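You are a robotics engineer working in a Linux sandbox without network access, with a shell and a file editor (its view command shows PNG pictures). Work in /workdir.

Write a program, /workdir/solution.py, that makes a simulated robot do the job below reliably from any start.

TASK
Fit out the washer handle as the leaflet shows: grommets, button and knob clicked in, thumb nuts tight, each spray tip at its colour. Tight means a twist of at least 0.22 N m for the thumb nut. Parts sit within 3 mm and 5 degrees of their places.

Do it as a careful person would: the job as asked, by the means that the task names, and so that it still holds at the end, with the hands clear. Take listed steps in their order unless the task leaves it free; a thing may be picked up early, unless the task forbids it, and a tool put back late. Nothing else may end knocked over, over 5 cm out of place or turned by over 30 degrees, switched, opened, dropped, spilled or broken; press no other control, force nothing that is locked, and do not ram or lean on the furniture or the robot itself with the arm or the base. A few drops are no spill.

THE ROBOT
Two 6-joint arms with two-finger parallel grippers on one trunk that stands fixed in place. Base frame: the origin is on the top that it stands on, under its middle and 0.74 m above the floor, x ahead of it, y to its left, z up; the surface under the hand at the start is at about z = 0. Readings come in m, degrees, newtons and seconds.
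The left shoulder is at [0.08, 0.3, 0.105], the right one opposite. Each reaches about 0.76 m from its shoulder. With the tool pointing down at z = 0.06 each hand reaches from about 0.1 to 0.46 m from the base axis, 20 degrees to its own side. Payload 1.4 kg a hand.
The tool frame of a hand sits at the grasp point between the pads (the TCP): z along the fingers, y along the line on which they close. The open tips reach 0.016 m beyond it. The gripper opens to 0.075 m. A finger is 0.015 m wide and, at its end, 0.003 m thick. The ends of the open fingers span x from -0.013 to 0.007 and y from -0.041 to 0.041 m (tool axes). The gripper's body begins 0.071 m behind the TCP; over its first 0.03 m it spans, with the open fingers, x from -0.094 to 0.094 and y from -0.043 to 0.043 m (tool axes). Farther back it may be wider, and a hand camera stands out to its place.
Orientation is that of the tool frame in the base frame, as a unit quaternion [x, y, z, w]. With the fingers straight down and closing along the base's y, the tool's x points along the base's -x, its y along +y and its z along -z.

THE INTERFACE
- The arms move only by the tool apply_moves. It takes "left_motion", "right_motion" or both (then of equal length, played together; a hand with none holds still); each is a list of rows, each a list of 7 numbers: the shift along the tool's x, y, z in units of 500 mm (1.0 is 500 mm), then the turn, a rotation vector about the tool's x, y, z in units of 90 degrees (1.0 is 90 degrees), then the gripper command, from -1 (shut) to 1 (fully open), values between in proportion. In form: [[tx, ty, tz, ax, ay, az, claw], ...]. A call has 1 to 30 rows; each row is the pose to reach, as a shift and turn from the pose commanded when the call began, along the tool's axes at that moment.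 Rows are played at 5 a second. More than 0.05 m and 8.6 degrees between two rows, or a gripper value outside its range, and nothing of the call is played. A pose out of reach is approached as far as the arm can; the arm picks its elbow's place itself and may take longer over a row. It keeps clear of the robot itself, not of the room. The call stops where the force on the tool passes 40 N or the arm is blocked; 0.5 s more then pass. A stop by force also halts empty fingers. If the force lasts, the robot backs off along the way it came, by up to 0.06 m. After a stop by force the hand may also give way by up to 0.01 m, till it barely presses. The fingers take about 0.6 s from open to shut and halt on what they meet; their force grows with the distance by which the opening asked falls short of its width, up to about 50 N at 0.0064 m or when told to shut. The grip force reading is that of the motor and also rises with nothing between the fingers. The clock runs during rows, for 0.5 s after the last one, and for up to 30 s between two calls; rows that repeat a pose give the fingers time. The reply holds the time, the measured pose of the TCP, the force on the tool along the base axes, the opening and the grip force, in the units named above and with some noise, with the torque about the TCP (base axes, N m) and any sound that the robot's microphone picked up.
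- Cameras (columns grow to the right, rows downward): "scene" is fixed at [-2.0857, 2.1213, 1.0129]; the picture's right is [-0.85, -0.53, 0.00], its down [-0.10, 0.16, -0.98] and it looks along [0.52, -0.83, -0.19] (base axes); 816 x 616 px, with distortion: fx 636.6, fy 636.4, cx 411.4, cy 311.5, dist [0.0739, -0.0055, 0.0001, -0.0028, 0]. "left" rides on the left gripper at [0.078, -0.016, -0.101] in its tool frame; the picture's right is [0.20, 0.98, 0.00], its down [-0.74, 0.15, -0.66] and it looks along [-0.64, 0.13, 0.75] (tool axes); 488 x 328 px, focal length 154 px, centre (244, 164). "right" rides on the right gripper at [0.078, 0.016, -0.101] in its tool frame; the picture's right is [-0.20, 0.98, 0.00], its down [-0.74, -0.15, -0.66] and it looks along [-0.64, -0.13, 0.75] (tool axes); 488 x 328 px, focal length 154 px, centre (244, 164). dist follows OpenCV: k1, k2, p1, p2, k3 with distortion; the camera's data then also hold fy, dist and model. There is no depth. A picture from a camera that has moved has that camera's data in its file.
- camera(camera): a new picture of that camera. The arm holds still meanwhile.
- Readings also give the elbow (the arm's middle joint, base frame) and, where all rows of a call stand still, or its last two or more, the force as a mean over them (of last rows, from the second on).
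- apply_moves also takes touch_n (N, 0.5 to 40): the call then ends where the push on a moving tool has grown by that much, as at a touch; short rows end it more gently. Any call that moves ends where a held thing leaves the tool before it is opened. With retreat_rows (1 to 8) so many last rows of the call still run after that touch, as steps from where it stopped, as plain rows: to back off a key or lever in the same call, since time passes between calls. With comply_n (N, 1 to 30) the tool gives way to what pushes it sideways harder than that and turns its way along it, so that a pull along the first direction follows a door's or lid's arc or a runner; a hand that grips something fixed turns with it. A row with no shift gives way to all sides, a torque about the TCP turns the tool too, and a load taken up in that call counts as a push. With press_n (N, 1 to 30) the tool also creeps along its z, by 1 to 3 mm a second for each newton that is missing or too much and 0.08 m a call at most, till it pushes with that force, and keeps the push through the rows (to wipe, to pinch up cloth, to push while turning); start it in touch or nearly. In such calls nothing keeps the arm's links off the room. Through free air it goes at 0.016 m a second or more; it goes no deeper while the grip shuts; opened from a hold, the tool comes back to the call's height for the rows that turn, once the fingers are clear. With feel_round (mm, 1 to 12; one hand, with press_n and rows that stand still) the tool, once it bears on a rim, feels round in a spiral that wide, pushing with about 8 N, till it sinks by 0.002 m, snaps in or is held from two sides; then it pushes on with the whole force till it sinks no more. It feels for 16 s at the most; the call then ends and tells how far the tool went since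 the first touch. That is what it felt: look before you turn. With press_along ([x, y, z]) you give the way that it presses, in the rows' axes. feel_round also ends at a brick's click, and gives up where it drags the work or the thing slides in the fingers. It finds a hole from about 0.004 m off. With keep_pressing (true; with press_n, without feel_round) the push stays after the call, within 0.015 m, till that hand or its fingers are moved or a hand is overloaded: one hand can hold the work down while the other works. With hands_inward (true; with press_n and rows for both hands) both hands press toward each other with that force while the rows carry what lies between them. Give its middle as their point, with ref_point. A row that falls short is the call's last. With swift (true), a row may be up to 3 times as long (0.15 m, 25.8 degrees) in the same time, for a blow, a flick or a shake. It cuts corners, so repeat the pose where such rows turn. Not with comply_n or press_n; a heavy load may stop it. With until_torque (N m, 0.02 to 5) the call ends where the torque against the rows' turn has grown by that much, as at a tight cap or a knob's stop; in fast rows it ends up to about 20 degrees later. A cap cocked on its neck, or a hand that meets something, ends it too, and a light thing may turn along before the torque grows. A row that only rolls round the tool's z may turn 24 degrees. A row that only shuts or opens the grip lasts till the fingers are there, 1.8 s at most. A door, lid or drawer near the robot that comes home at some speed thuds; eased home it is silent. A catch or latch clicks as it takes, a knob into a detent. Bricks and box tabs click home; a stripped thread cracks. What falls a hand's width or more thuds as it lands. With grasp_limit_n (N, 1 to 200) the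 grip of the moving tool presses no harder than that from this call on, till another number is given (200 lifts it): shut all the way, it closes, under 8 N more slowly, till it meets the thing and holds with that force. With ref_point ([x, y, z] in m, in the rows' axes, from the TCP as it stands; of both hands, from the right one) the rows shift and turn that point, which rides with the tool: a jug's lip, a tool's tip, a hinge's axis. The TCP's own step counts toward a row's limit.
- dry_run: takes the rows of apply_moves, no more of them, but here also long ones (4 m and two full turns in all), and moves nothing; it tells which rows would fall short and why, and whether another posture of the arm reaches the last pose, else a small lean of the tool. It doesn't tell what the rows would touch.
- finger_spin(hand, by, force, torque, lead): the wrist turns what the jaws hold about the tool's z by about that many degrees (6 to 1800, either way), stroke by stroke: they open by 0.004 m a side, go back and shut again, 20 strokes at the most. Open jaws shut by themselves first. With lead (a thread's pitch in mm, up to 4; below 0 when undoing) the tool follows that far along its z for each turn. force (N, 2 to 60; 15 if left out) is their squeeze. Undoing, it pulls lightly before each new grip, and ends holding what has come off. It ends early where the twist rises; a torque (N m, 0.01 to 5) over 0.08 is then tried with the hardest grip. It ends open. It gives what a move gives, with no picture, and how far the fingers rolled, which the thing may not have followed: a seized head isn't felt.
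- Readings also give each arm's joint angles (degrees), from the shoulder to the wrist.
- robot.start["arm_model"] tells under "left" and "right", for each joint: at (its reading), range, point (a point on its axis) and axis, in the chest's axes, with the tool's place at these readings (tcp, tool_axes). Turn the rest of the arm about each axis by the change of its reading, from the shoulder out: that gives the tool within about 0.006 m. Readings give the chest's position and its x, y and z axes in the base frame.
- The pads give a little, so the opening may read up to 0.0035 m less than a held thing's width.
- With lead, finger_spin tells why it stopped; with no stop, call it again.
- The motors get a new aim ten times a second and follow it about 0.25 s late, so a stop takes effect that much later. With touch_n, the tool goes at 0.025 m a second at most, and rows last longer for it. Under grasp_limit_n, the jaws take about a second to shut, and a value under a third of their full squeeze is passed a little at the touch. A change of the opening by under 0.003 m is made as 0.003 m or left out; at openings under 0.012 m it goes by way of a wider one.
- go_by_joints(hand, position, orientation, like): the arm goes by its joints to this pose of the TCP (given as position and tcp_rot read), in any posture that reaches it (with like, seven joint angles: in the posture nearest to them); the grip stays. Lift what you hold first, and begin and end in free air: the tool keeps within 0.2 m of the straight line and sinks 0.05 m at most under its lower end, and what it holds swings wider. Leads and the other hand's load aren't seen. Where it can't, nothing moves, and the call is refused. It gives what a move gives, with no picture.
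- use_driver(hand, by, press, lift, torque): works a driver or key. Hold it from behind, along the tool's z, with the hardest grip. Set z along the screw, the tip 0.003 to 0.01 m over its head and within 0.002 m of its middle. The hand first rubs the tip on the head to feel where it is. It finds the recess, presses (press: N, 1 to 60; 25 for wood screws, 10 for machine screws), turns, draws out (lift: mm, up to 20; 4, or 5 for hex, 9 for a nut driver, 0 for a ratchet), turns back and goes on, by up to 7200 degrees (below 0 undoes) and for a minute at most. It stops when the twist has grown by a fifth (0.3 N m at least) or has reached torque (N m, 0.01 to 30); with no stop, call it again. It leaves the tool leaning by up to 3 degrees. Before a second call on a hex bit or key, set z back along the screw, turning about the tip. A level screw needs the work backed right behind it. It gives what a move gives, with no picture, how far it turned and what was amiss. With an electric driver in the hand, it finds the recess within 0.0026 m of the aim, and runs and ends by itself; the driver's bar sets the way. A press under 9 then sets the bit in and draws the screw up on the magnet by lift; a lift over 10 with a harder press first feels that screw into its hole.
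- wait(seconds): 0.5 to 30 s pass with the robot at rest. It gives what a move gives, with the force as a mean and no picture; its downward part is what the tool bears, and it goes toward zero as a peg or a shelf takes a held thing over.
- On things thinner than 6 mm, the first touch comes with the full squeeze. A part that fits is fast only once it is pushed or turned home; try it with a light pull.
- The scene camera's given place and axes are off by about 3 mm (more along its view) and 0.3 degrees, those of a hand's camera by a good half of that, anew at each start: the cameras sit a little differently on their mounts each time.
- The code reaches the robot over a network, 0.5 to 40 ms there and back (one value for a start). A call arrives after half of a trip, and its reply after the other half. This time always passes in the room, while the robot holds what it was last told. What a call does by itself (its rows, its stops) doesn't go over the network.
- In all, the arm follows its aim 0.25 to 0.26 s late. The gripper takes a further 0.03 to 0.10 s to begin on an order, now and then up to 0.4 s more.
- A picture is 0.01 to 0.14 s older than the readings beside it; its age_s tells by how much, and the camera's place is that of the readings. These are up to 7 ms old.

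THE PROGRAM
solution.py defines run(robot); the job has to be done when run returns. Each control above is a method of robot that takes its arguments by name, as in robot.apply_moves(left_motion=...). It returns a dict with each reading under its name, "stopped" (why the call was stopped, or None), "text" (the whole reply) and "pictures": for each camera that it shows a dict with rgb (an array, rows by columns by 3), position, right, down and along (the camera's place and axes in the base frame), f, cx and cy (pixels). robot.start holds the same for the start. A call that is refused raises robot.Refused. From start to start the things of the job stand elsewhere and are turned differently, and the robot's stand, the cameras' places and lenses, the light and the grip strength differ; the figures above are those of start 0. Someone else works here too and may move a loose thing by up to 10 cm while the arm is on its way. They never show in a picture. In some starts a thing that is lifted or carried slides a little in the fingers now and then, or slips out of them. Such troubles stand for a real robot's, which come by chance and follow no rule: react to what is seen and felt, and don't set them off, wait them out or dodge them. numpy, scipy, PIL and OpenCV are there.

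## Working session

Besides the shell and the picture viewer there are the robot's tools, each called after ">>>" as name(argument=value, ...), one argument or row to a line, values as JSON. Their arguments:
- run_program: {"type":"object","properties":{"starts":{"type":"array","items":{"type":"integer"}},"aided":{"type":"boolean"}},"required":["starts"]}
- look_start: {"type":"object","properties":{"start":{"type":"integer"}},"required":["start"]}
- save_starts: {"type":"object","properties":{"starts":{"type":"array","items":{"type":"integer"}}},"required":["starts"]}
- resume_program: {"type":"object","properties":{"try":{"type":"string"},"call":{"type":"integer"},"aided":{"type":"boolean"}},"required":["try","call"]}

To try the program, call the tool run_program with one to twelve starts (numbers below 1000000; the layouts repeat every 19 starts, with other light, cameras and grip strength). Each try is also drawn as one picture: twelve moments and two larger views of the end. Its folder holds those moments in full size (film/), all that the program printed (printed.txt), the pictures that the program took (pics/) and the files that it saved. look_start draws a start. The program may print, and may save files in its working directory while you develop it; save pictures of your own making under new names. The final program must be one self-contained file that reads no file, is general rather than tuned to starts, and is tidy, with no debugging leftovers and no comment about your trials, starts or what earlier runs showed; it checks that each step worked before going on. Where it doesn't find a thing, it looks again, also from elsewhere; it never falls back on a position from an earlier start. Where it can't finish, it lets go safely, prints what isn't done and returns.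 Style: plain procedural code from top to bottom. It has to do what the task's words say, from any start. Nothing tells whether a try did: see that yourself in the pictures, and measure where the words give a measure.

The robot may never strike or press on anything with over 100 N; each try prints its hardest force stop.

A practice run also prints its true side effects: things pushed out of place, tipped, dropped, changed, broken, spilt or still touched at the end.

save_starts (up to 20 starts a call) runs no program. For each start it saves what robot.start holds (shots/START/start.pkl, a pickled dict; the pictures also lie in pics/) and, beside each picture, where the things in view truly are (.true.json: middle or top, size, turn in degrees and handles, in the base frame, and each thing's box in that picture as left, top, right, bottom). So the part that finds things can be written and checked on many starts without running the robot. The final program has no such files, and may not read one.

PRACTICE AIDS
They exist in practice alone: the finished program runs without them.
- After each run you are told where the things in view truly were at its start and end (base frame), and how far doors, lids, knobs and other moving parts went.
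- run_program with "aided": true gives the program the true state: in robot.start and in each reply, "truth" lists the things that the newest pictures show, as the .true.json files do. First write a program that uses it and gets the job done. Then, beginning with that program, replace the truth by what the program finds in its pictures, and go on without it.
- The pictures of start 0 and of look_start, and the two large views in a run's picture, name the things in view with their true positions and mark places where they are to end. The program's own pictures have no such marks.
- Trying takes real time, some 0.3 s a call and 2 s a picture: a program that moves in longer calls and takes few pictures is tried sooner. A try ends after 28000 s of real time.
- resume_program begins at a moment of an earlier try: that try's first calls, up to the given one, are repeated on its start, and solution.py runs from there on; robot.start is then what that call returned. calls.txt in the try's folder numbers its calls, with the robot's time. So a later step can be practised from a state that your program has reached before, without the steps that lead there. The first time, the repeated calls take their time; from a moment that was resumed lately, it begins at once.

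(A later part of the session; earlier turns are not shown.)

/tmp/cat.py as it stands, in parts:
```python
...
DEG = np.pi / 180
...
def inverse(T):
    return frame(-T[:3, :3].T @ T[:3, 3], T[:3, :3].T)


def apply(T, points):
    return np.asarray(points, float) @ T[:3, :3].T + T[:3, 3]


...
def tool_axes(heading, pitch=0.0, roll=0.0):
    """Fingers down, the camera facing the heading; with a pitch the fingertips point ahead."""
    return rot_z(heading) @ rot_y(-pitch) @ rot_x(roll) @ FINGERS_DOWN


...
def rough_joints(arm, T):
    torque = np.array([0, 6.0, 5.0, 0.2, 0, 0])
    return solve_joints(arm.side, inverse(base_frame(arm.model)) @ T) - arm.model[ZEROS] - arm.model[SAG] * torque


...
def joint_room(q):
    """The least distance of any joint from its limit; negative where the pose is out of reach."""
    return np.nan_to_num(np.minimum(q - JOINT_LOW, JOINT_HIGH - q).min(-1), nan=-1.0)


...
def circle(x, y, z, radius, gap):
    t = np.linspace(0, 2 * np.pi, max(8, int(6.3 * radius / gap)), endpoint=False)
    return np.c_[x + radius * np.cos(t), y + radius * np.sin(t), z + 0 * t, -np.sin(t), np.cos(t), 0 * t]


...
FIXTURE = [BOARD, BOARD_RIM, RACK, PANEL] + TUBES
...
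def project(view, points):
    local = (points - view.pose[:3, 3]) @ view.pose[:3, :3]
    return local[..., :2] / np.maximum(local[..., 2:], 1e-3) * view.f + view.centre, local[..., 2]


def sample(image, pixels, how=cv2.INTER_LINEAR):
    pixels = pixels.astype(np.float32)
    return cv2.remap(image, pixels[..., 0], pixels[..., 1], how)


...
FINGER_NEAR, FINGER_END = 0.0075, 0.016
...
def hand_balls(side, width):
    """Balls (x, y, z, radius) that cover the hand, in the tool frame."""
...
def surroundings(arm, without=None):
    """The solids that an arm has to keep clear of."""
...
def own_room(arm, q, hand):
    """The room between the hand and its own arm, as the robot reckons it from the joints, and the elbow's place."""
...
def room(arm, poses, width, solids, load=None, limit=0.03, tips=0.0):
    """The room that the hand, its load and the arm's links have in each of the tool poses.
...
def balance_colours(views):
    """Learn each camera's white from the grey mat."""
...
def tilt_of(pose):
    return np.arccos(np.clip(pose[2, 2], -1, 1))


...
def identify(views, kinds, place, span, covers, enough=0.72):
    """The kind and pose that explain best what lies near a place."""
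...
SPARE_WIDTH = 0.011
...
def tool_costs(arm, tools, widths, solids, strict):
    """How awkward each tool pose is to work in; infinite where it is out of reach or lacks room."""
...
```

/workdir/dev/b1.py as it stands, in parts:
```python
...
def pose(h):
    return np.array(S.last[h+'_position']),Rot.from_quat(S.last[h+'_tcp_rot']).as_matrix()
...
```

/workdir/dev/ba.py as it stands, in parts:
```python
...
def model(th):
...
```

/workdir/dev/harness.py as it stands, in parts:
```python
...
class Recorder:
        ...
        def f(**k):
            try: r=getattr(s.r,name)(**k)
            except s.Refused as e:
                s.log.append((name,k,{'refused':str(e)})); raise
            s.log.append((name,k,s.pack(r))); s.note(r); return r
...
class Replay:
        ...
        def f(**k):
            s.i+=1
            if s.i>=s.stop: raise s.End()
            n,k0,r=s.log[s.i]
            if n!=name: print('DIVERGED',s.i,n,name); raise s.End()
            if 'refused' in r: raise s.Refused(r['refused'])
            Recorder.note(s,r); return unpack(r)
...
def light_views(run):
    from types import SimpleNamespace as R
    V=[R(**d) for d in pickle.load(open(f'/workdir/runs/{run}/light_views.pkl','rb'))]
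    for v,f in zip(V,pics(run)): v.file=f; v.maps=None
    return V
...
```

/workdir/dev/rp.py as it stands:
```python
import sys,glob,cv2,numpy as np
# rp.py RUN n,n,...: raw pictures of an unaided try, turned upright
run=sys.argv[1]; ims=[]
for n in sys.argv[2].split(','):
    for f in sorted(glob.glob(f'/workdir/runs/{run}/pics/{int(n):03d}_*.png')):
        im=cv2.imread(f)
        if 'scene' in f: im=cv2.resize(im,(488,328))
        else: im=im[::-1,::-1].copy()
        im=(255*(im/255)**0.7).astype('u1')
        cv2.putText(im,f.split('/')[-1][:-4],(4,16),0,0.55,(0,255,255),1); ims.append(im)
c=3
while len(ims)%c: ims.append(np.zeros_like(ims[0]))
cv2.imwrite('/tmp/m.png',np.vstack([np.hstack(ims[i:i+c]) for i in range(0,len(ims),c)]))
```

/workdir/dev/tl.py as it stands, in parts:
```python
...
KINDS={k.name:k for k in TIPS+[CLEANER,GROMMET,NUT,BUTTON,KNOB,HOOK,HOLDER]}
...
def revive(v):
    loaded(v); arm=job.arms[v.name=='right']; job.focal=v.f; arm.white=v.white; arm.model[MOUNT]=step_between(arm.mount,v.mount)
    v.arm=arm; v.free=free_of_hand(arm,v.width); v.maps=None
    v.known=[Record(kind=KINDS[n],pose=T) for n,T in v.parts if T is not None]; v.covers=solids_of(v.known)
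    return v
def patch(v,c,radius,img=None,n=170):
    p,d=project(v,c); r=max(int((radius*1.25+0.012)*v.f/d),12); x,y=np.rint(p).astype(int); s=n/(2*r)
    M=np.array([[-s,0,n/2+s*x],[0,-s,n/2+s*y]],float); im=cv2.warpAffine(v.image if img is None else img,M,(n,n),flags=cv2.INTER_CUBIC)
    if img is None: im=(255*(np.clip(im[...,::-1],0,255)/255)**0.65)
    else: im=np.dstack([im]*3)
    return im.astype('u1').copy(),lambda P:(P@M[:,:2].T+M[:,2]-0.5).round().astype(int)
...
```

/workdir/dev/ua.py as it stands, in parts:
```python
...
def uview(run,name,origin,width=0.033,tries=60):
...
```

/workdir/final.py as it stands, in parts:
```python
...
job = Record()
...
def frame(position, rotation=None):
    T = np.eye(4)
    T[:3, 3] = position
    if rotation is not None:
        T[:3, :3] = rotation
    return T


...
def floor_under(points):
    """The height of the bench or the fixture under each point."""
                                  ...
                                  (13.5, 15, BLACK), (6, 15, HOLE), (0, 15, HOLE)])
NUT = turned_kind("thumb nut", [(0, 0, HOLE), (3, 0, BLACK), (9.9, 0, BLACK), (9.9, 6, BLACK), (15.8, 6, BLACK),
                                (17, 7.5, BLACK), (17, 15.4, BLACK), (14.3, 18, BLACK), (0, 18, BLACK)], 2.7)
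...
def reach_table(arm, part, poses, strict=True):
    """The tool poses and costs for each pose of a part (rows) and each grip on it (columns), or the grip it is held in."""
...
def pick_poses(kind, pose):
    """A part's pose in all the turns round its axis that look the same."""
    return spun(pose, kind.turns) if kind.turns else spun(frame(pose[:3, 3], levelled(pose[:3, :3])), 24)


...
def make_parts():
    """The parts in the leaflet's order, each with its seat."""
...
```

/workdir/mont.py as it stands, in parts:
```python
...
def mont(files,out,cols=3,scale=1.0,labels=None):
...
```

View /tmp/m.png

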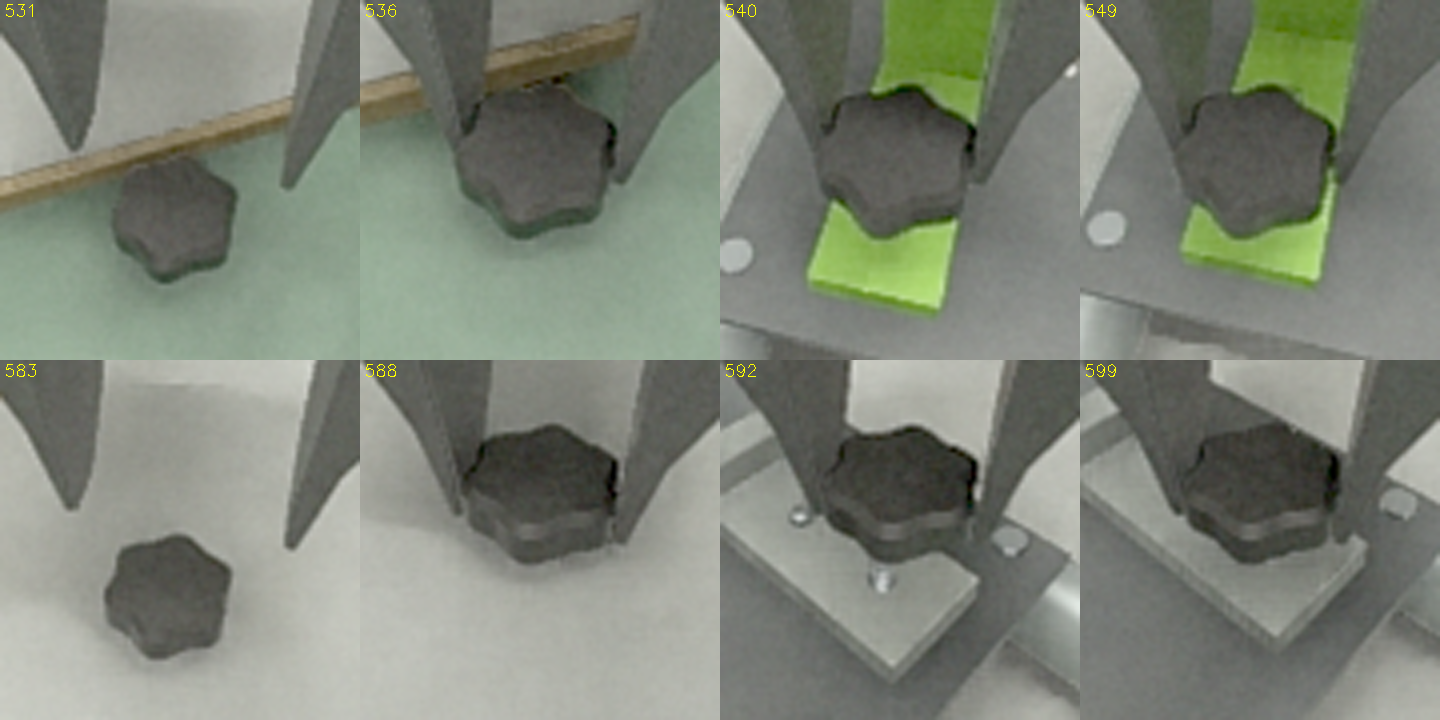

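```bash
cd /workdir/dev; cat tl.py; cat tp.py | head -40; cat full.py; cat ../exp.sh
```

```text
from harness import *; library(globals())
import sys
def load(run):
    log=pickle.load(open(f'/workdir/runs/{run}/log.pkl','rb')); return log, light_views(run)
def things(r):
    t=r.get('truth') or []
    return t['things'] if isinstance(t,dict) else t
KINDS={k.name:k for k in TIPS+[CLEANER,GROMMET,NUT,BUTTON,KNOB,HOOK,HOLDER]}
def work_of(log):
    """base->work transform from the last true places of seated things"""
    P=[];H=None
    for n,k,r in log[::-1]:
        for t in things(r):
            if t['name']=='washer handle' and H is None: H=t
        if H: break
    R=rot_z(-(H['yaw']+90)*DEG); T=frame([0.024,0,0],R)@frame(-np.array([*H['centre'][:2],0]))
    seats=[apply(p.seat,p.kind.middle) for p in make_parts() if p.kind.turns!=1]; A=[];B=[]; got=set()
    for n,k,r in log[::-1][:400]:
        for t in things(r):
            p=apply(T,t['centre']); j=np.argmin(norm(seats-p))
            if norm(seats[j]-p)<0.0035 and (j,tuple(t['centre'])) not in got: got.add((j,tuple(t['centre']))); A.append(p); B.append(seats[j])
    A,B=np.array(A),np.array(B); a=A-A.mean(0); b=B-B.mean(0); ang=np.arctan2(np.sum(a[:,0]*b[:,1]-a[:,1]*b[:,0]),np.sum(a[:,:2]*b[:,:2]))
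    return frame(B.mean(0)*[1,1,0],rot_z(ang))@frame(-A.mean(0)*[1,1,0])@T
def true_near(log,call,W,name,at,limit=0.03):
    c=[t for t in things(log[call][2]) if t['name'] in name]
    t=min(c,key=lambda t:norm(apply(W,t['centre'])-at),default=None)
    return (apply(W,t['centre']),t['tilt']) if t and norm(apply(W,t['centre'])-at)<limit else (None,None)
def note(*a,**k): pass
job.left,job.right=job.arms=make_arm('left',1),make_arm('right',-1); job.unexplored=[]; job.picture_size=(328,488)
def revive(v):
    loaded(v); arm=job.arms[v.name=='right']; job.focal=v.f; arm.white=v.white; arm.model[MOUNT]=step_between(arm.mount,v.mount)
    v.arm=arm; v.free=free_of_hand(arm,v.width); v.maps=None
    v.known=[Record(kind=KINDS[n],pose=T) for n,T in v.parts if T is not None]; v.covers=solids_of(v.known)
    return v
def patch(v,c,radius,img=None,n=170):
    p,d=project(v,c); r=max(int((radius*1.25+0.012)*v.f/d),12); x,y=np.rint(p).astype(int); s=n/(2*r)
    M=np.array([[-s,0,n/2+s*x],[0,-s,n/2+s*y]],float); im=cv2.warpAffine(v.image if img is None else img,M,(n,n),flags=cv2.INTER_CUBIC)
    if img is None: im=(255*(np.clip(im[...,::-1],0,255)/255)**0.65)
    else: im=np.dstack([im]*3)
    return im.astype('u1').copy(),lambda P:(P@M[:,:2].T+M[:,2]-0.5).round().astype(int)
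def merit_tile(v,k,T,covers):
    im,pix=patch(v,apply(T,k.middle),k.radius); f=trace(v,k,T,covers,0.001)
    if f:
        for p,m in zip(pix(f.pixels),f.merit): dots(im,[p],(0,255,0) if m>0.4 else (0,200,255) if m>0.1 else (0,0,255))
    return im
job.board=np.eye(4)
from harness import *; library(globals())
def note(*a,**k): pass
def world(run):
    V=load_views(run); h=V[-1].handle[0] if V[-1].handle else V[0].handle[0]
    job.left,job.right=job.arms=make_arm('left',1),make_arm('right',-1); job.unexplored=[]; job.board=np.eye(4)
    for a in job.arms:
        a.model[:2]=-np.array(h['centre'][:2])+[0.024,0]; a.width=0.075
    for v in V: v.arm=job.arms[v.name=='right']; v.maps=None
    V=[v for v in V if v.tag!='close']; balance_colours(V); job.parts=make_parts()
    find_parts(V,BESIDE_HANDLE)
if __name__=='__main__':
  for run in [r for r in RUNS if len(sys.argv)<2 or r.split('start')[1] in sys.argv[1:]]:
    t0=time.time(); world(run); out=[]; t1=time.time(); T=pickle.load(open(f'/workdir/runs/{run}/truth.pkl','rb'))
    for p in job.parts:
        if p.pose is None: out.append('MISSING '+p.kind.name); continue
        t=min([t for t in T if t['name'] in p.kind.name] or [dict(at=np.zeros(3),tilt=0)],key=lambda t:norm(t['at']-middle_of(p))); e=(middle_of(p)-t['at'])*1000; tl=tilt_of(p.pose)/DEG
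        if norm(e)>5.5 or abs(tl-t['tilt'])>6: out.append(f"ERR {p.kind.name} e{e.round()} tilt {tl:.0f}/{t['tilt']}")
    for p in job.parts:
        if not loose_like(p): continue
        m=choose_move(p); tl=tilt_of(p.pose)/DEG
        if m is None: out.append(f'{p.kind.name[:5]}{middle_of(p)[:2].round(2)} t{tl:.0f} NONE')
        elif m.stopovers or m.cost>5 or tl>8: out.append(f"{p.kind.name[:5]} t{tl:.0f} {m.arm.name[0]} {m.cost:.1f}"+(f" ->{m.stopovers[0].state[0]} t{tilt_of(m.stopovers[0].rest)/DEG:.0f}" if m.stopovers else ''))
        if p.kind is NUT:
            c,a,h,l=plan_strokes(p)
            if c>4: out.append(f'str {a.name[0]} {c:.1f} {l/DEG:.0f}')
        p.pose=p.seat; p.fitted=True
    print(run,job.left.model[:2].round(2),round(t1-t0),round(time.time()-t1),'s',out,flush=True)
_run=run
def out_of_time(): return job.reply['clock']>CAP
def experiment(robot):
    try: _run(robot)
    finally: note(end=True)
    T=[]
    for L in robot.truths[::-1][:14]:
        for t in L:
            if t['name'] in PART_NAMES and not any(o['name']==t['name'] and norm(np.array(o['centre'])-t['centre'])<0.008 for o in T): T.append(dict(t,at=to_work(t['centre'])))
    bad=[]
    for p in job.parts if T else []:
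        want=apply(p.seat,p.kind.middle); c=[t for t in T if t['name'] in p.kind.name]
        t=min(c,key=lambda t:norm(t['at']-want)) if c else None
        if t is None or norm(t['at']-want)>0.03: bad.append(p.kind.name+' unseen')
        elif norm((t['at']-want)[:2])>0.003 or abs((t['at']-want)[2])>0.002 or t['tilt']>3: bad.append('%s %s t%d'%(p.kind.name,((t['at']-want)*1e3).round(),t['tilt']))
    N=open('notes.txt').read()
    print('VERDICT',bad,{k:N.count(k) for k in ('pick ','enter ','NOT ENT','NO WAY','NO PLAN','STOP','OFF','SLIP','UNFIT','stock','examine','thud','pop') if N.count(k)})
#!/bin/bash
# exp.sh dev/eN.py [CAP]: make solution.py run an experiment with a frozen copy of the library
rm -rf /workdir/frozen; mkdir /workdir/frozen; cat /workdir/src/p*.py > /workdir/frozen/lib.py
cat > /workdir/solution.py <<F
import sys; sys.path.insert(0,'/workdir/dev')
from harness import *
import resource
CAP=${2:-2000}
exec(compile(open('/workdir/frozen/lib.py').read(),'lib.py','exec'))
exec(compile(open('/workdir/dev/aid.py').read(),'aid.py','exec'))
exec(compile(open('/workdir/$1').read(),'$1','exec'))
def run(robot):
    r=Recorder(robot); t0=time.time()
    try: experiment(r)
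    except Exception as e: print('CRASH',repr(e),[(os.path.basename(f.filename),f.lineno,f.name) for f in traceback.extract_tb(e.__traceback__)[1:]])
    finally:
        r.dump(); pickle.dump(LIGHT,open('light_views.pkl','wb')); print('cpu',round(time.process_time()-r.cpu),'wall',round(time.time()-t0),'MB',resource.getrusage(0).ru_maxrss>>10)
F
```

```bash
cd /workdir/dev; cp ../final.py ../final_028.py; cat > rm.py <<'E'
# where round the left foot can a standing part be gripped at all?
from tl import *
kind=KINDS[sys.argv[1]] if len(sys.argv)>1 else NUT
job.parts=make_parts()
for a in job.arms: a.model[:2]=[-0.315,-0.09]; a.width=.075
part=next(p for p in job.parts if p.kind is kind)
for p in job.parts:
    if p is not part: p.pose=p.seat; p.fitted=True
ys=np.arange(0.16,0.46,0.02)
print('     '+' '.join('%4.0f'%(y*1e3) for y in ys))
for x in (0.16,0.15,0.14,0.13,0.12,0.114,0.10):
    row=[]
    for y in ys:
        part.pose=frame([x-.315,y-.09,0]); part.pose[2,3]=floor_under(part.pose[None,:3,3])[0]
        c=[min((reach_table(a,part,pick_poses(kind,part.pose),s)[1]+kind.grip_costs).min() for a in job.arms) for s in (True,False)]
        row.append('%4.1f'%c[0] if np.isfinite(c[0]) else '%3.0f*'%c[1] if np.isfinite(c[1]) else '   -')
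    print('%4.0f'%(x*1e3),' '.join(row))
E
time python rm.py
```

```text
      160  180  200  220  240  260  280  300  320  340  360  380  400  420  440  460
 160  0.7  0.6  0.6  0.6  0.6   9*   8*  2.9  2.3  2.2  2.2  1.5  0.6  0.6  0.7  0.7
 150  0.4  0.4  0.4  0.5  0.4    -  4.2  2.4  2.0  1.8  2.0  1.2  0.4  0.4  0.4  0.5
 140  0.4  0.4  0.4  0.4  0.4  10*  3.5  1.4  0.8  1.4  1.4  1.4  0.4  0.4  0.4  0.3
 130  0.4  0.5  0.4  0.4  1.3  10*   9*  3.5  3.4  3.4  3.4  1.4  0.4  0.5  0.4  0.3
 120  0.4  0.5  0.5  0.5  1.0    -  10*    -    -  10*  10*  10*  0.5  0.5  0.4  0.3
 114  0.4  0.5  0.5  0.6  4.3    -    -    -    -    -    -    -  0.5  0.5  0.4  0.3
 100  0.3  0.7  2.2    -    -    -    -    -    -    -    -    -  3.5  1.1  0.4  0.4
real	0m7.172s
user	0m7.009s
sys	0m0.287s
```

```bash
cd /workdir/dev; cat > sw.py <<'E'
# how alike is a held part's image before and after lowering it?
from tl import *
import glob
def likeness(a,b,mask):
    g=[cv2.GaussianBlur(np.log(im.mean(2)+12),(0,0),0.7) for im in (a,b)]
    g=[x-cv2.GaussianBlur(x,(0,0),2.5) for x in g]; best=(-1,)
    ys,xs=np.nonzero(mask); P=np.c_[xs,ys][None].astype('f4'); u=g[0][ys,xs]
    for dx,dy in itertools.product(np.arange(-2,2.1,.5),np.arange(-3,3.1,.5)):
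        w=sample(g[1],P+[dx,dy])[0]; best=max(best,(np.corrcoef(u,w)[0,1],dx,dy))
    return best+(u.std(),)
def mask_of(v,kind,T,er=2):
    m=np.zeros((328,488),'u1'); cv2.fillConvexPoly(m,cv2.convexHull(np.rint(project(v,apply(T,kind.skin))[0]).astype('i4')),1)
    return (cv2.erode(m,np.ones((2*er+1,2*er+1),'u1'))>0)&v.free
if __name__=='__main__':
  ims=[];L=[]
  for run in sorted(os.path.basename(r) for r in glob.glob('/workdir/runs/02[57]_*')):
    V=light_views(run)
    for a,b in zip(V,V[1:]):
        fa,fb=[[f for f in getattr(v,'fits',[]) if f[0]=='hand' and f[1]=='thumb nut'] for v in (a,b)]
        if fa and fb and fa[0][2][2,3]-fb[0][2][2,3]>0.003 and fb[0][2][2,3]<0.071 and fb[0][2][2,3]>0.05:
            revive(a); revive(b); r=likeness(a.image,b.image,mask_of(a,NUT,fa[0][2],4))
            print(run,b.k,'z %.1f'%(fb[0][2][2,3]*1e3-67.2),np.round(r,3))
            ims+=[patch(v,apply(f[0][2],NUT.middle),.008,n=110)[0] for v,f in ((a,fa),(b,fb))]; L+=['','%.2f'%r[0]]
  mont(ims[:96],'/tmp/m.png',12,labels=L)
  a,b=[cv2.imread(f'/workdir/runs/028_start92/pics/{n}_left.png')[...,::-1].astype('f4') for n in (540,549)]
  m=np.zeros((328,488),'u1'); cv2.circle(m,(487-244,327-186),13,1,-1); print('92',likeness(a,b,m>0))
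E
python sw.py
```

```text
025_start39 140 z -3.7 [0.739 0.    0.5   0.043]
025_start39 156 z -7.4 [ 0.921  0.    -0.5    0.091]
025_start41 130 z -7.9 [ 0.605  0.5   -0.5    0.06 ]
025_start41 143 z -1.2 [0.874 0.    0.    0.1  ]
025_start41 144 z -7.1 [ 0.832 -0.5    0.5    0.101]
025_start43 91 z -5.7 [0.657 0.    0.5   0.056]
025_start43 105 z -6.7 [0.905 0.5   0.    0.064]
025_start47 153 z -6.6 [ 0.613 -0.5    0.5    0.057]
025_start47 166 z -6.8 [0.797 0.5   0.    0.104]
025_start49 103 z 0.8 [0.774 0.    0.    0.051]
025_start49 105 z -4.9 [0.793 0.    0.5   0.047]
025_start49 118 z -6.7 [0.927 0.    0.    0.087]
025_start50 129 z -6.0 [ 0.741 -0.5    0.5    0.054]
025_start50 142 z -6.5 [ 0.884 -0.5    0.     0.083]
025_start53 127 z -2.6 [0.94  0.    0.    0.064]
025_start53 128 z -7.4 [0.962 0.    0.    0.075]
025_start53 142 z -6.3 [ 0.925 -0.5    0.     0.083]
025_start54 96 z 1.0 [0.728 0.    0.    0.07 ]
025_start54 98 z -5.8 [ 0.613  0.    -1.     0.073]
025_start54 111 z -8.6 [0.865 0.5   0.    0.106]
025_start55 99 z -5.7 [0.692 0.    1.5   0.054]
025_start55 112 z -1.4 [0.924 0.    0.    0.069]
025_start55 116 z -8.1 [0.913 0.5   0.5   0.064]
025_start56 118 z -7.4 [ 0.674 -1.     0.5    0.057]
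025_start56 136 z -6.9 [ 0.728 -0.5    0.5    0.057]
027_start57 153 z -5.5 [ 0.563  0.    -0.5    0.055]
027_start57 171 z -7.0 [ 0.795  0.    -0.5    0.052]
027_start59 128 z -7.0 [0.767 0.    0.    0.052]
027_start59 142 z -7.1 [0.968 0.    0.    0.097]
027_start61 103 z -6.2 [ 0.573  0.    -0.5    0.05 ]
027_start61 116 z -6.6 [ 0.892 -0.5    0.     0.102]
027_start63 97 z -5.9 [ 0.671 -0.5    1.5    0.045]
027_start63 110 z -7.2 [ 0.871  0.    -0.5    0.086]
027_start64 129 z -7.0 [ 0.789 -0.5    0.5    0.055]
027_start64 149 z -5.6 [0.701 0.5   0.    0.055]
027_start65 112 z -6.9 [ 0.407 -1.     1.5    0.064]
027_start65 125 z -6.8 [ 0.741 -0.5    0.     0.094]
027_start67 121 z -6.5 [0.526 0.    3.    0.056]
027_start67 135 z -6.8 [0.816 0.5   0.    0.088]
027_start70 105 z -6.5 [0.733 0.    0.5   0.046]
027_start70 119 z -7.0 [ 0.907  0.5   -0.5    0.067]
027_start71 117 z -5.9 [ 0.744  0.    -0.5    0.054]
027_start71 130 z -1.0 [0.949 0.    0.    0.11 ]
027_start71 131 z -7.1 [ 0.937 -0.5    0.     0.107]
027_start72 94 z -7.7 [0.42  1.5   2.5   0.051]
027_start72 109 z -4.1 [0.842 0.    0.    0.088]
92 (np.float64(0.5997649184171671), np.float64(-0.5), np.float64(-0.5), np.float32(0.042647194))
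```

```bash
cd /workdir/dev; cat > u2.py <<'E'
from ua import *
V=[uview('028_start92',n,(0.314,0.091),w) for n,w in (('531_left',.044),('536_left',.033),('583_left',.044),('588_left',.033))]
balance_colours(V)
for v in V:
    tool=v.pose@inverse(v.arm.mount); print('tool',tool[:3,3]*1e3,'z axis in tool',tool[2,:3], 'read',(v.read@inverse(v.arm.mount))[:3,3]*1e3)
    z0=0 if v in V[:2] else .012
    f=identify([v],[NUT],np.array([*tool[:2,3],z0+.009]),.012,FIXTURE)
    print('  %.2f'%f.share,f.pose[:3,3]*1e3,'tilt %.0f'%(tilt_of(f.pose)/DEG),'grip point in tool',apply(inverse(tool)@f.pose,[0,0,.0115])*1e3)
E
python u2.py
```

```text
531_left 130 0.66 [ 18.5946   2.1007 -13.1694  -2.3043   3.7768  -0.9628]
536_left 136 0.7 [ 7.4498  6.1877 -6.1733 -4.517   1.4889 -2.9906]
583_left 85 0.67 [ 2.4744 -7.7069  4.5208 -1.7826  3.7919 -1.2743]
588_left 58 0.85 [ 0.6505 -6.8039  4.0841 -2.1721  3.7851 -1.266 ]
tool [-155.2007  310.8358   46.6175] z axis in tool [ 0.0061 -0.0087 -0.9999] read [-166.8019  314.0574   63.9269]
  0.81 [-160.0346  314.7083   -0.3701] tilt 0 grip point in tool [ 5.9148  1.1155 35.5161]
tool [-161.7395  308.524    18.3692] z axis in tool [-0.0327 -0.0245 -0.9992] read [-165.2213  314.2137   24.4623]
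  0.84 [-167.3537  312.8842    1.8522] tilt 10 grip point in tool [ 8.8126 -0.3797  4.905 ]
tool [-31.2547 334.8912  73.9231] z axis in tool [-0.1413 -0.0024 -0.99  ] read [-28.469  347.3632  76.2234]
  0.90 [-28.2152 338.1361  12.2138] tilt 0 grip point in tool [ 4.0657  3.3254 50.13  ]
tool [-30.6262 337.1432  32.7954] z axis in tool [-0.134   0.0087 -0.9909] read [-26.0089 349.2875  35.6404]
  0.72 [-29.1551 337.6457  12.3622] tilt 0 grip point in tool [-0.2538  0.4225  9.0529]
```

```bash
cd /workdir; for r in runs/025_* runs/027_*; do n=$(grep -c "stock" $r/notes.txt); echo "$r stock=$n picks=$(grep -o 'pick ' $r/notes.txt | wc -l) notent=$(grep -c 'NOT ENT' $r/notes.txt) gone=$(grep -c GONE $r/notes.txt) left=$(grep -c 'left the tool' $r/notes.txt)"; done; for r in runs/025_* runs/027_*; do grep -n -B3 "stock" $r/notes.txt | tail -n +2 | cut -c1-330 | sed "s|^|${r#runs/} |"; done
```

```text
runs/025_start39 stock=5 picks=25 notent=1 gone=0 left=0
runs/025_start41 stock=1 picks=20 notent=0 gone=2 left=0
runs/025_start43 stock=1 picks=17 notent=0 gone=0 left=0
runs/025_start47 stock=2 picks=21 notent=1 gone=2 left=0
runs/025_start49 stock=2 picks=22 notent=1 gone=1 left=1
runs/025_start50 stock=5 picks=21 notent=2 gone=1 left=1
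runs/025_start53 stock=1 picks=46 notent=0 gone=1 left=0
runs/025_start54 stock=2 picks=21 notent=0 gone=0 left=0
runs/025_start55 stock=1 picks=19 notent=0 gone=0 left=0
runs/025_start56 stock=1 picks=26 notent=0 gone=1 left=0
runs/027_start57 stock=6 picks=20 notent=0 gone=0 left=0
runs/027_start59 stock=3 picks=24 notent=1 gone=1 left=0
runs/027_start61 stock=1 picks=22 notent=1 gone=0 left=0
runs/027_start63 stock=2 picks=19 notent=0 gone=0 left=1
runs/027_start64 stock=2 picks=22 notent=1 gone=1 left=2
runs/027_start65 stock=2 picks=26 notent=0 gone=0 left=0
runs/027_start67 stock=2 picks=19 notent=0 gone=0 left=0
runs/027_start70 stock=1 picks=22 notent=0 gone=0 left=0
runs/027_start71 stock=1 picks=20 notent=0 gone=0 left=0
runs/027_start72 stock=1 picks=17 notent=0 gone=0 left=0
025_start39 --
025_start39 21-#418 v92 seen1 0.82 [0.0 0.0 1.0] t1 push 5:-0.8 11:-1.1 snap4 16:-2.8
025_start39 22-#418 v92 == grommet True 510
025_start39 23-#424 v94 examine stop button 0.40 [40.5 389.0 23.7] t1
025_start39 24:#437 v99 stock 5 missing ['blue spray tip']
025_start39 25:#451 v104 wide UNFIT 86 0.44 stock 5 missing ['yellow spray tip']
025_start39 26-#456 v106 examine stop button 0.56 [40.1 387.1 23.9] t0
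025_start39 27:#469 v111 stock 5 missing []
025_start39 --
025_start39 59-#1052 v202 == yellow spray tip True 1526
025_start39 60-#1090 v207 wide pick green spray tip right 3.1 lean16 0.84 [0.0 -1.0 0.1] e [0.3 -0.0 -1.1] w19.3 wide grip 0.28 [-2.4 0.0 -0.1] hand 0.38 [-0.5 0.3 -9.3] 2 SLIP OFF 1.7 hand 0.53 [0.2 -0.8 -3.7] 16 SLIP hand 0.57 enter [-1.8 -1.2 -7.9] t1.8 4:5.2 8:-0.8
025_start39 61-#1102 v212 wide seen2 0.10 [0.3 0.1 15.9] t1 wide examine green spray tip 0.33 [66.0 -12.7 63.7] t119
025_start39 62:#1114 v217 stock 5 missing []
025_start47 --
025_start47 22-#439 v104 pick grommet right 2.6 lean21 0.78 [-0.3 -0.3 0.0] e [-0.6 -0.5 0.9] w23.5 grip 0.70 [0.7 -0.9 0.0] hand 0.61 hand 0.80 hand 0.84 enter [-0.4 -0.8 -3.1] t0.6 2:-1.1
025_start47 23-#449 v106 seen1 0.78 [0.1 0.0 -0.0] t1 push 5:-0.5 11:-1.4 snap4 16:-3.7
025_start47 24-#449 v106 == grommet True 570
025_start47 25:#488 v120 wide wide wide stock 14 missing []
025_start49 --
025_start49 24-#338 v79 pick soap knob left 1.2 lean8 0.88 [-0.6 0.6 -0.0] e [0.9 -0.4 -0.7] w28.2 grip 0.81 [0.1 -0.1 -0.0] hand 0.83 hand 0.88 [0.2 -0.2 1.0] 0 enter [-1.2 0.3 -8.4] t2.1 4:2.3 9:-0.3 snap6 13:-1.2
025_start49 25-#338 v79 == soap knob True 449
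025_start49 26-#348 v81 pick hose hook left 2.6 lean0 0.91 [-0.3 0.9 0.0] e [-0.7 0.3 1.2] w29.1 grip 0.94 [0.3 0.5 0.1] STOP stopped in row 12 (left hand): the held thing left the tool; the commanded pose is now the measured one NO WAY to enter NOT ENTERED 1.0
025_start49 27:#360 v86 wide wide stock 5 missing []
025_start50 --
025_start50 14-#230 v58 == grommet True 334
025_start50 15-#242 v62 pick grommet right 2.2 lean0 0.68 [0.6 0.6 -0.1] e [0.4 1.1 0.8] w23.7 grip 0.67 [-0.3 -1.1 -0.1] hand 0.62 hand 0.27 GONE NOT ENTERED 1.5
025_start50 16-#248 v65 realign 3 [1.4 -0.1] 0.05
025_start50 17:#263 v71 wide stock 6 missing ['stop button', 'green spray tip']
025_start50 18:#273 v75 wide stock 4 missing ['green spray tip']
025_start50 19:#287 v80 stock 5 missing []
025_start50 --
025_start50 32-#418 v109 seen1 0.80 [-0.4 0.5 -1.2] t1
025_start50 33-#418 v109 == hose hook True 614
025_start50 34-#428 v111 pick gun holder left 1.6 lean16 0.87 [-0.4 -2.2 0.1] e [1.1 0.1 -0.7] w42.9 grip 0.88 [0.1 0.5 0.0] STOP stopped in row 9 (left hand): the held thing left the tool; the commanded pose is now the measured one NO WAY to enter NOT ENTERED 1.1
025_start50 35:#441 v116 wide stock 5 missing []
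025_start54 --
025_start54 46-#773 v142 pick green spray tip right 23.2 lean36 0.13 [-0.9 0.9 0.0] examine green spray tip 0.65 [-188.9 -342.6 16.8] t180
025_start54 47-#790 v145 pick green spray tip right 24.6 lean12 0.53 [-1.0 0.1 0.1] e [-0.6 -0.1 -0.1] w18.9 wide grip 0.47 [-0.3 -0.6 0.0] down 0 1.0 [-176.0 -0.6 29.3] t132 1.5 hand 0.44
025_start54 48-#797 v147 wide examine green spray tip 0.35 [-167.8 1.6 18.4] t143
025_start54 49:#807 v152 wide wide UNFIT 130 0.45 wide stock 5 missing []
027_start57 --
027_start57 28-#381 v87 seen1 0.80 [-1.0 -0.4 -0.3] t1
027_start57 29-#381 v87 == hose hook True 537
027_start57 30-#385 v89 examine gun holder 0.37 [-26.7 433.4 24.8] t1
027_start57 31:#397 v94 wide stock 5 missing []
027_start57 32-#401 v96 examine gun holder 0.88 [-19.2 431.0 39.7] t19
027_start57 33-#426 v102 pick gun holder left 2.9 lean13 0.89 [-0.1 0.2 0.1] e [0.1 -0.8 -0.9] w44.5 grip 0.28 [-1.2 -0.3 -0.1] hand 0.24 [-0.2 0.4 -0.9] 2 hand 0.23 [-0.3 0.5 -0.8] 2 enter [0.8 -0.7 -2.0] t0.7 hand 0.22 [-0.1 0.3 -0.9] 2 urged [3.6 0.5 -7.4] 4:3.2 wide hand 0.19 [-0.2 0.5 -0.4] 1
027_start57 34-#439 v107 seen1 0.30 [0.1 -0.1 2.8] t1 seen2 0.31 [-0.1 -0.1 17.1] t2 examine gun holder 0.36 [-34.1 -173.8 72.1] t1
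027_start57 35:#451 v112 stock 5 missing ['gun holder']
027_start57 36:#483 v125 stock 13 missing []
027_start57 37-#487 v127 examine gun holder 0.36 [-24.4 -163.3 53.2] t150
027_start57 38:#498 v132 stock 5 missing []
027_start57 39-#502 v134 examine gun holder 0.35 [-19.4 -140.2 73.2] t1
027_start57 40:#516 v139 wide stock 5 missing []
027_start59 --
027_start59 47-#912 v166 seen1 0.84 [0.0 -0.1 -0.4] t1
027_start59 48-#912 v166 == yellow spray tip True 1264
027_start59 49-#918 v168 examine green spray tip 0.40 [-117.1 -307.8 32.5] t97
027_start59 50:#931 v173 stock 5 missing ['white spray tip']
027_start59 51:#941 v178 stock 5 missing []
027_start63 --
027_start63 9-#174 v45 seen1 0.92 [0.0 0.1 0.6] t1 push 5:-1.0 11:-1.6 snap2 16:-5.6
027_start63 10-#174 v45 == grommet True 277
027_start63 11-#181 v48 pick grommet right 2.4 lean16 0.02 [0.1 0.3 0.0] examine grommet 0.13 [167.2 -262.1 27.1] t143
027_start63 12:#191 v53 stock 5 missing []
027_start64 --
027_start64 7-#160 v39 == grommet True 251
027_start64 8-#230 v48 pick grommet right 3.3 lean16 0.88 [0.1 0.0 -0.0] e [-0.6 -0.2 -1.1] w23.8 grip 0.64 [0.5 2.6 0.2] hand 0.70 hand 0.80 OFF 3.8 hand 0.78 OFF 4.2 hand 0.78 OFF 15.4 hand 0.77 OFF 1.2 hand 0.79 OFF 6.1 NOT ENTERED 2.5 down 0 0.0 [-176.0 -109.6 1.9] t12 0.3 hand 0.04 GONE
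027_start64 9-#236 v51 realign 3 [0.5 -0.3] -0.04
027_start64 10:#248 v57 stock 6 missing []
027_start65 2-#81 v28 pick grommet left 2.4 lean16 0.02 [-0.1 -1.5 0.0] examine grommet 0.00 [-49.0 -257.0 19.3] t0
027_start65 3:#95 v33 stock 5 missing []
027_start67 --
027_start67 3-#106 v31 seen1 0.87 [0.1 0.1 0.6] t1 push 5:-0.2 11:-1.2 snap0 16:-2.7
027_start67 4-#106 v31 == grommet True 181
027_start67 5-#113 v34 pick grommet left 1.9 lean16 0.00 [0.3 -0.4 0.0] examine grommet 0.00 [79.5 -260.6 19.4] t0
027_start67 6:#132 v40 stock 6 missing []
```

```bash
cd /workdir/dev; cat > rm2.py <<'E'
# how near the left foot can closed fingertips come?
from tl import *
job.parts=make_parts()
for a in job.arms: a.model[:2]=[-0.315,-0.09]; a.width=.075
for p in job.parts: p.pose=p.seat; p.fitted=True
ys=np.arange(0.18,0.44,0.02)
axes=np.array([tool_axes(h*DEG,p*DEG,r*DEG) for h in range(0,360,10) for p in range(-50,51,10) for r in range(-50,51,10)])
for z in (0.018,):
  print('z',z,'\n     '+' '.join('%5.0f'%(y*1e3) for y in ys))
  for x in (0.13,0.125,0.12,0.115,0.11,0.105,0.10):
    row=[]
    for y in ys:
        T=np.tile(np.eye(4),(len(axes),1,1)); T[:,:3,:3]=axes; T[:,:3,3]=np.array([x-.315,y-.09,z])-axes@[0.001,0,FINGER_END]
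        arm=job.left; q=rough_joints(arm,T); ok=joint_room(q)>2*DEG
        own=own_room(arm,q[ok],hand_balls(1,0.0))[0]; g=room(arm,T[ok],0.0,surroundings(arm),tips=0.004)
        row.append('%5.1f'%(np.minimum(own,g).max()*1e3))
    print('%4.0f'%(x*1e3),' '.join(row))
E
time python rm2.py; ls
```

```text
z 0.018 
       180   200   220   240   260   280   300   320   340   360   380   400   420
 130  22.0  22.0  21.5  20.5  20.5  19.0  19.7  20.1  20.5  21.0  21.5  21.5  22.0
 125  22.0  21.0  21.0  20.5  19.3  19.2  18.2  20.1  20.1  20.5  21.5  21.5  21.5
 120  21.5  20.5  20.5  20.5  19.3  18.8  17.7  19.0  20.1  20.5  20.5  20.5  21.5
 115  21.0  16.8  17.0  16.9  16.7  15.2  12.7  15.2  16.4  16.5  16.3  17.1  21.0
 110  19.2  11.8  11.9  11.9  11.7  10.3   7.7  11.1  11.8  12.3  12.2  12.1  19.3
 105  17.0   7.1   7.2   7.2   6.9   5.4   3.1   6.2   7.4   7.3   7.2   7.2  17.0
 100  16.1   2.1   2.2   2.3   2.0   1.2  -1.9   1.3   2.4   2.3   2.2   2.2  16.2
__pycache__
_e.py
aid.py
b1.py
ba.pkl
ba.py
ba2.pkl
ba2.py
ba3.py
base0.py
bias.py
cm.py
col.py
data.py
dr.py
dr2.py
e1.py
e10.py
e11.py
e12.py
e2.py
e20.py
e3.py
e4.py
e5.py
e6.py
e7.py
e8.py
e9.py
ed.py
err.py
es.py
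fm.py
fm2.py
fr.py
fr2.py
fr3.py
fr4.py
fr5.py
full.py
gs.py
harness.py
hd.py
k1.py
kin0.py
lint.py
ov.py
pf.py
pf2.py
pf3.py
pv.py
r10.py
r2.py
r3.py
r4.py
r5.py
r6.py
r7.py
r8.py
r9.py
rect.py
rm.py
rm2.py
rp.py
rw.py
rw2.py
shape.py
shape2.py
show.py
shp.py
studs.py
su.py
sw.py
t1.py
t17.py
t2.py
t3.py
t4.py
tc.py
tdry.py
tdry2.py
te.py
tf.py
th.py
ti.py
tl.py
tm.py
tp.py
trace.py
ts.py
u2.py
ua.py
real	0m53.089s
user	0m56.370s
sys	0m1.898s
```

```bash
cd /workdir/dev; cat > rm3.py <<'E'
from tl import *
job.parts=make_parts()
for a in job.arms: a.model[:2]=[-0.315,-0.09]; a.width=.075
for p in job.parts: p.pose=p.seat; p.fitted=True
ys=np.arange(0.18,0.44,0.02)
for name,pitches,rolls in (('as push_home',(-12,0,12,24,36),(0,)),('wide',(-24,-12,0,12,24,36),(0,-24,24))):
  axes=np.array([tool_axes(h*DEG,p*DEG,r*DEG) for h in range(0,360,15) for p in pitches for r in rolls])
  print(name,'\n     '+' '.join('%5.0f'%(y*1e3) for y in ys))
  for x in (0.13,0.12,0.115,0.11,0.105):
    row=[]
    for y in ys:
        T=np.tile(np.eye(4),(len(axes),1,1)); T[:,:3,:3]=axes; T[:,:3,3]=np.array([x-.315,y-.09,.018+.008])-axes@[0.0005,0,.008]
        c=np.array([tool_costs(a,T,np.full(len(T),0.004-SPARE_WIDTH),surroundings(a),True) for a in job.arms]); row.append('%5.1f'%c.min())
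    print('%4.0f'%(x*1e3),' '.join(row))
E
time python rm3.py
```

```text
as push_home 
       180   200   220   240   260   280   300   320   340   360   380   400   420
 130   0.3   0.3   0.4   1.0   0.6   inf   inf   inf   0.6   0.5   0.4   0.3   0.3
 120   0.3   0.3   0.4   0.6   inf   inf   inf   inf   inf   0.6   0.4   0.3   0.3
 115   0.3   0.3   0.4   0.7   inf   inf   inf   inf   inf   2.7   0.9   0.5   0.3
 110   0.3   0.5   0.6   inf   inf   inf   inf   inf   inf   inf   inf   0.5   0.3
 105   0.3   inf   inf   inf   inf   inf   inf   inf   inf   inf   inf   inf   0.3
wide 
       180   200   220   240   260   280   300   320   340   360   380   400   420
 130   0.3   0.3   0.4   1.0   0.6   1.4   2.5   1.2   0.6   0.5   0.4   0.3   0.3
 120   0.3   0.3   0.4   0.6   3.9   4.1   4.1   4.0   3.9   0.6   0.4   0.3   0.3
 115   0.3   0.3   0.4   0.7   3.9   4.2   4.9   4.2   3.9   2.7   0.9   0.5   0.3
 110   0.3   0.5   0.6   4.0   4.1   6.4   inf   5.6   4.1   4.0   3.9   0.5   0.3
 105   0.3   inf   inf   inf   inf   inf   inf   inf   inf   inf   inf   inf   0.3
real	0m3.761s
user	0m3.657s
sys	0m0.198s
```

```bash
cd /workdir/dev; sed -i "s/(('as push_home',(-12,0,12,24,36),(0,)),('wide',(-24,-12,0,12,24,36),(0,-24,24)))/(('rolls',(-12,0,12,24,36),(0,-24,24)),)/" rm3.py; python rm3.py; cat ed.py; cat aid.py
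```

```text
rolls 
       180   200   220   240   260   280   300   320   340   360   380   400   420
 130   0.3   0.3   0.4   1.0   0.6   4.0   4.0   3.9   0.6   0.5   0.4   0.3   0.3
 120   0.3   0.3   0.4   0.6   3.9   4.2   4.6   4.0   3.9   0.6   0.4   0.3   0.3
 115   0.3   0.3   0.4   0.7   3.9   5.1   inf   4.4   3.9   2.7   0.9   0.5   0.3
 110   0.3   0.5   0.6   4.0   4.1   inf   inf   inf   4.1   4.0   4.0   0.5   0.3
 105   0.3   inf   inf   inf   inf   inf   inf   inf   inf   inf   inf   inf   0.3
def sub(path, old, new, count=1):
    path='/workdir/src/'+[f for f in __import__('os').listdir('/workdir/src') if f.startswith(path)][0]
    s=open(path).read(); assert s.count(old)>=1, (path, old[:70]); assert count==0 or s.count(old)==1, ('ambiguous',path,old[:70]); open(path,'w').write(s.replace(old,new))
def between(path, first, last, new):
    path='/workdir/src/'+[f for f in __import__('os').listdir('/workdir/src') if f.startswith(path)][0]
    s=open(path).read(); a=s.index(first); b=s.index(last,a+1) if last else len(s); open(path,'w').write(s[:a]+new+s[b:])
_snapshot=snapshot
LIGHT=[]
def snapshot(arm):
    v=_snapshot(arm); v.light=dict(k=len(LIGHT),name=arm.name,call=len(job.robot.log)-1,f=v.f,centre=v.centre,width=v.width,q=v.q); LIGHT.append(v.light); return v
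_look=look
def look(arm,learn=True):
    v=_look(arm,learn); v.light.update(pose=v.pose,fitted=v.fitted,white=arm.white,tool=tool_pose(arm),mount=camera_mount(arm),parts=[(p.kind.name,p.pose) for p in job.parts]); return v
def truth_raw(name):
    for t in job.robot.truths[::-1]:
        o=[x for x in t if x['name']==name]
        if o: return o
    return []
def to_work(p,h=None):
    h=h or truth_raw('washer handle')[0]
    return rot_z(-(h['yaw']+90)*DEG)@(np.array(p)-[h['centre'][0],h['centre'][1],0])+[0.024,0,0]
PART_NAMES=('spray tip','hose hook','gun holder','tip cleaner','grommet','thumb nut','stop button','soap knob')
LINE=[]
def note(*a,view=None,end=False,**k):
    if not hasattr(job,'robot'): return
    if view is not None and k.get('fit'): view.light.setdefault('fits',[]).append((k['tag'],*k['fit']))
    LINE.extend(('['+' '.join('%.1f'%x for x in v)+']') if isinstance(v,np.ndarray) else str(v) for v in a)
    if end and LINE: open('notes.txt','a').write('#%d v%d '%(len(job.robot.log),len(LIGHT))+' '.join(LINE)+'\n'); LINE.clear()
```

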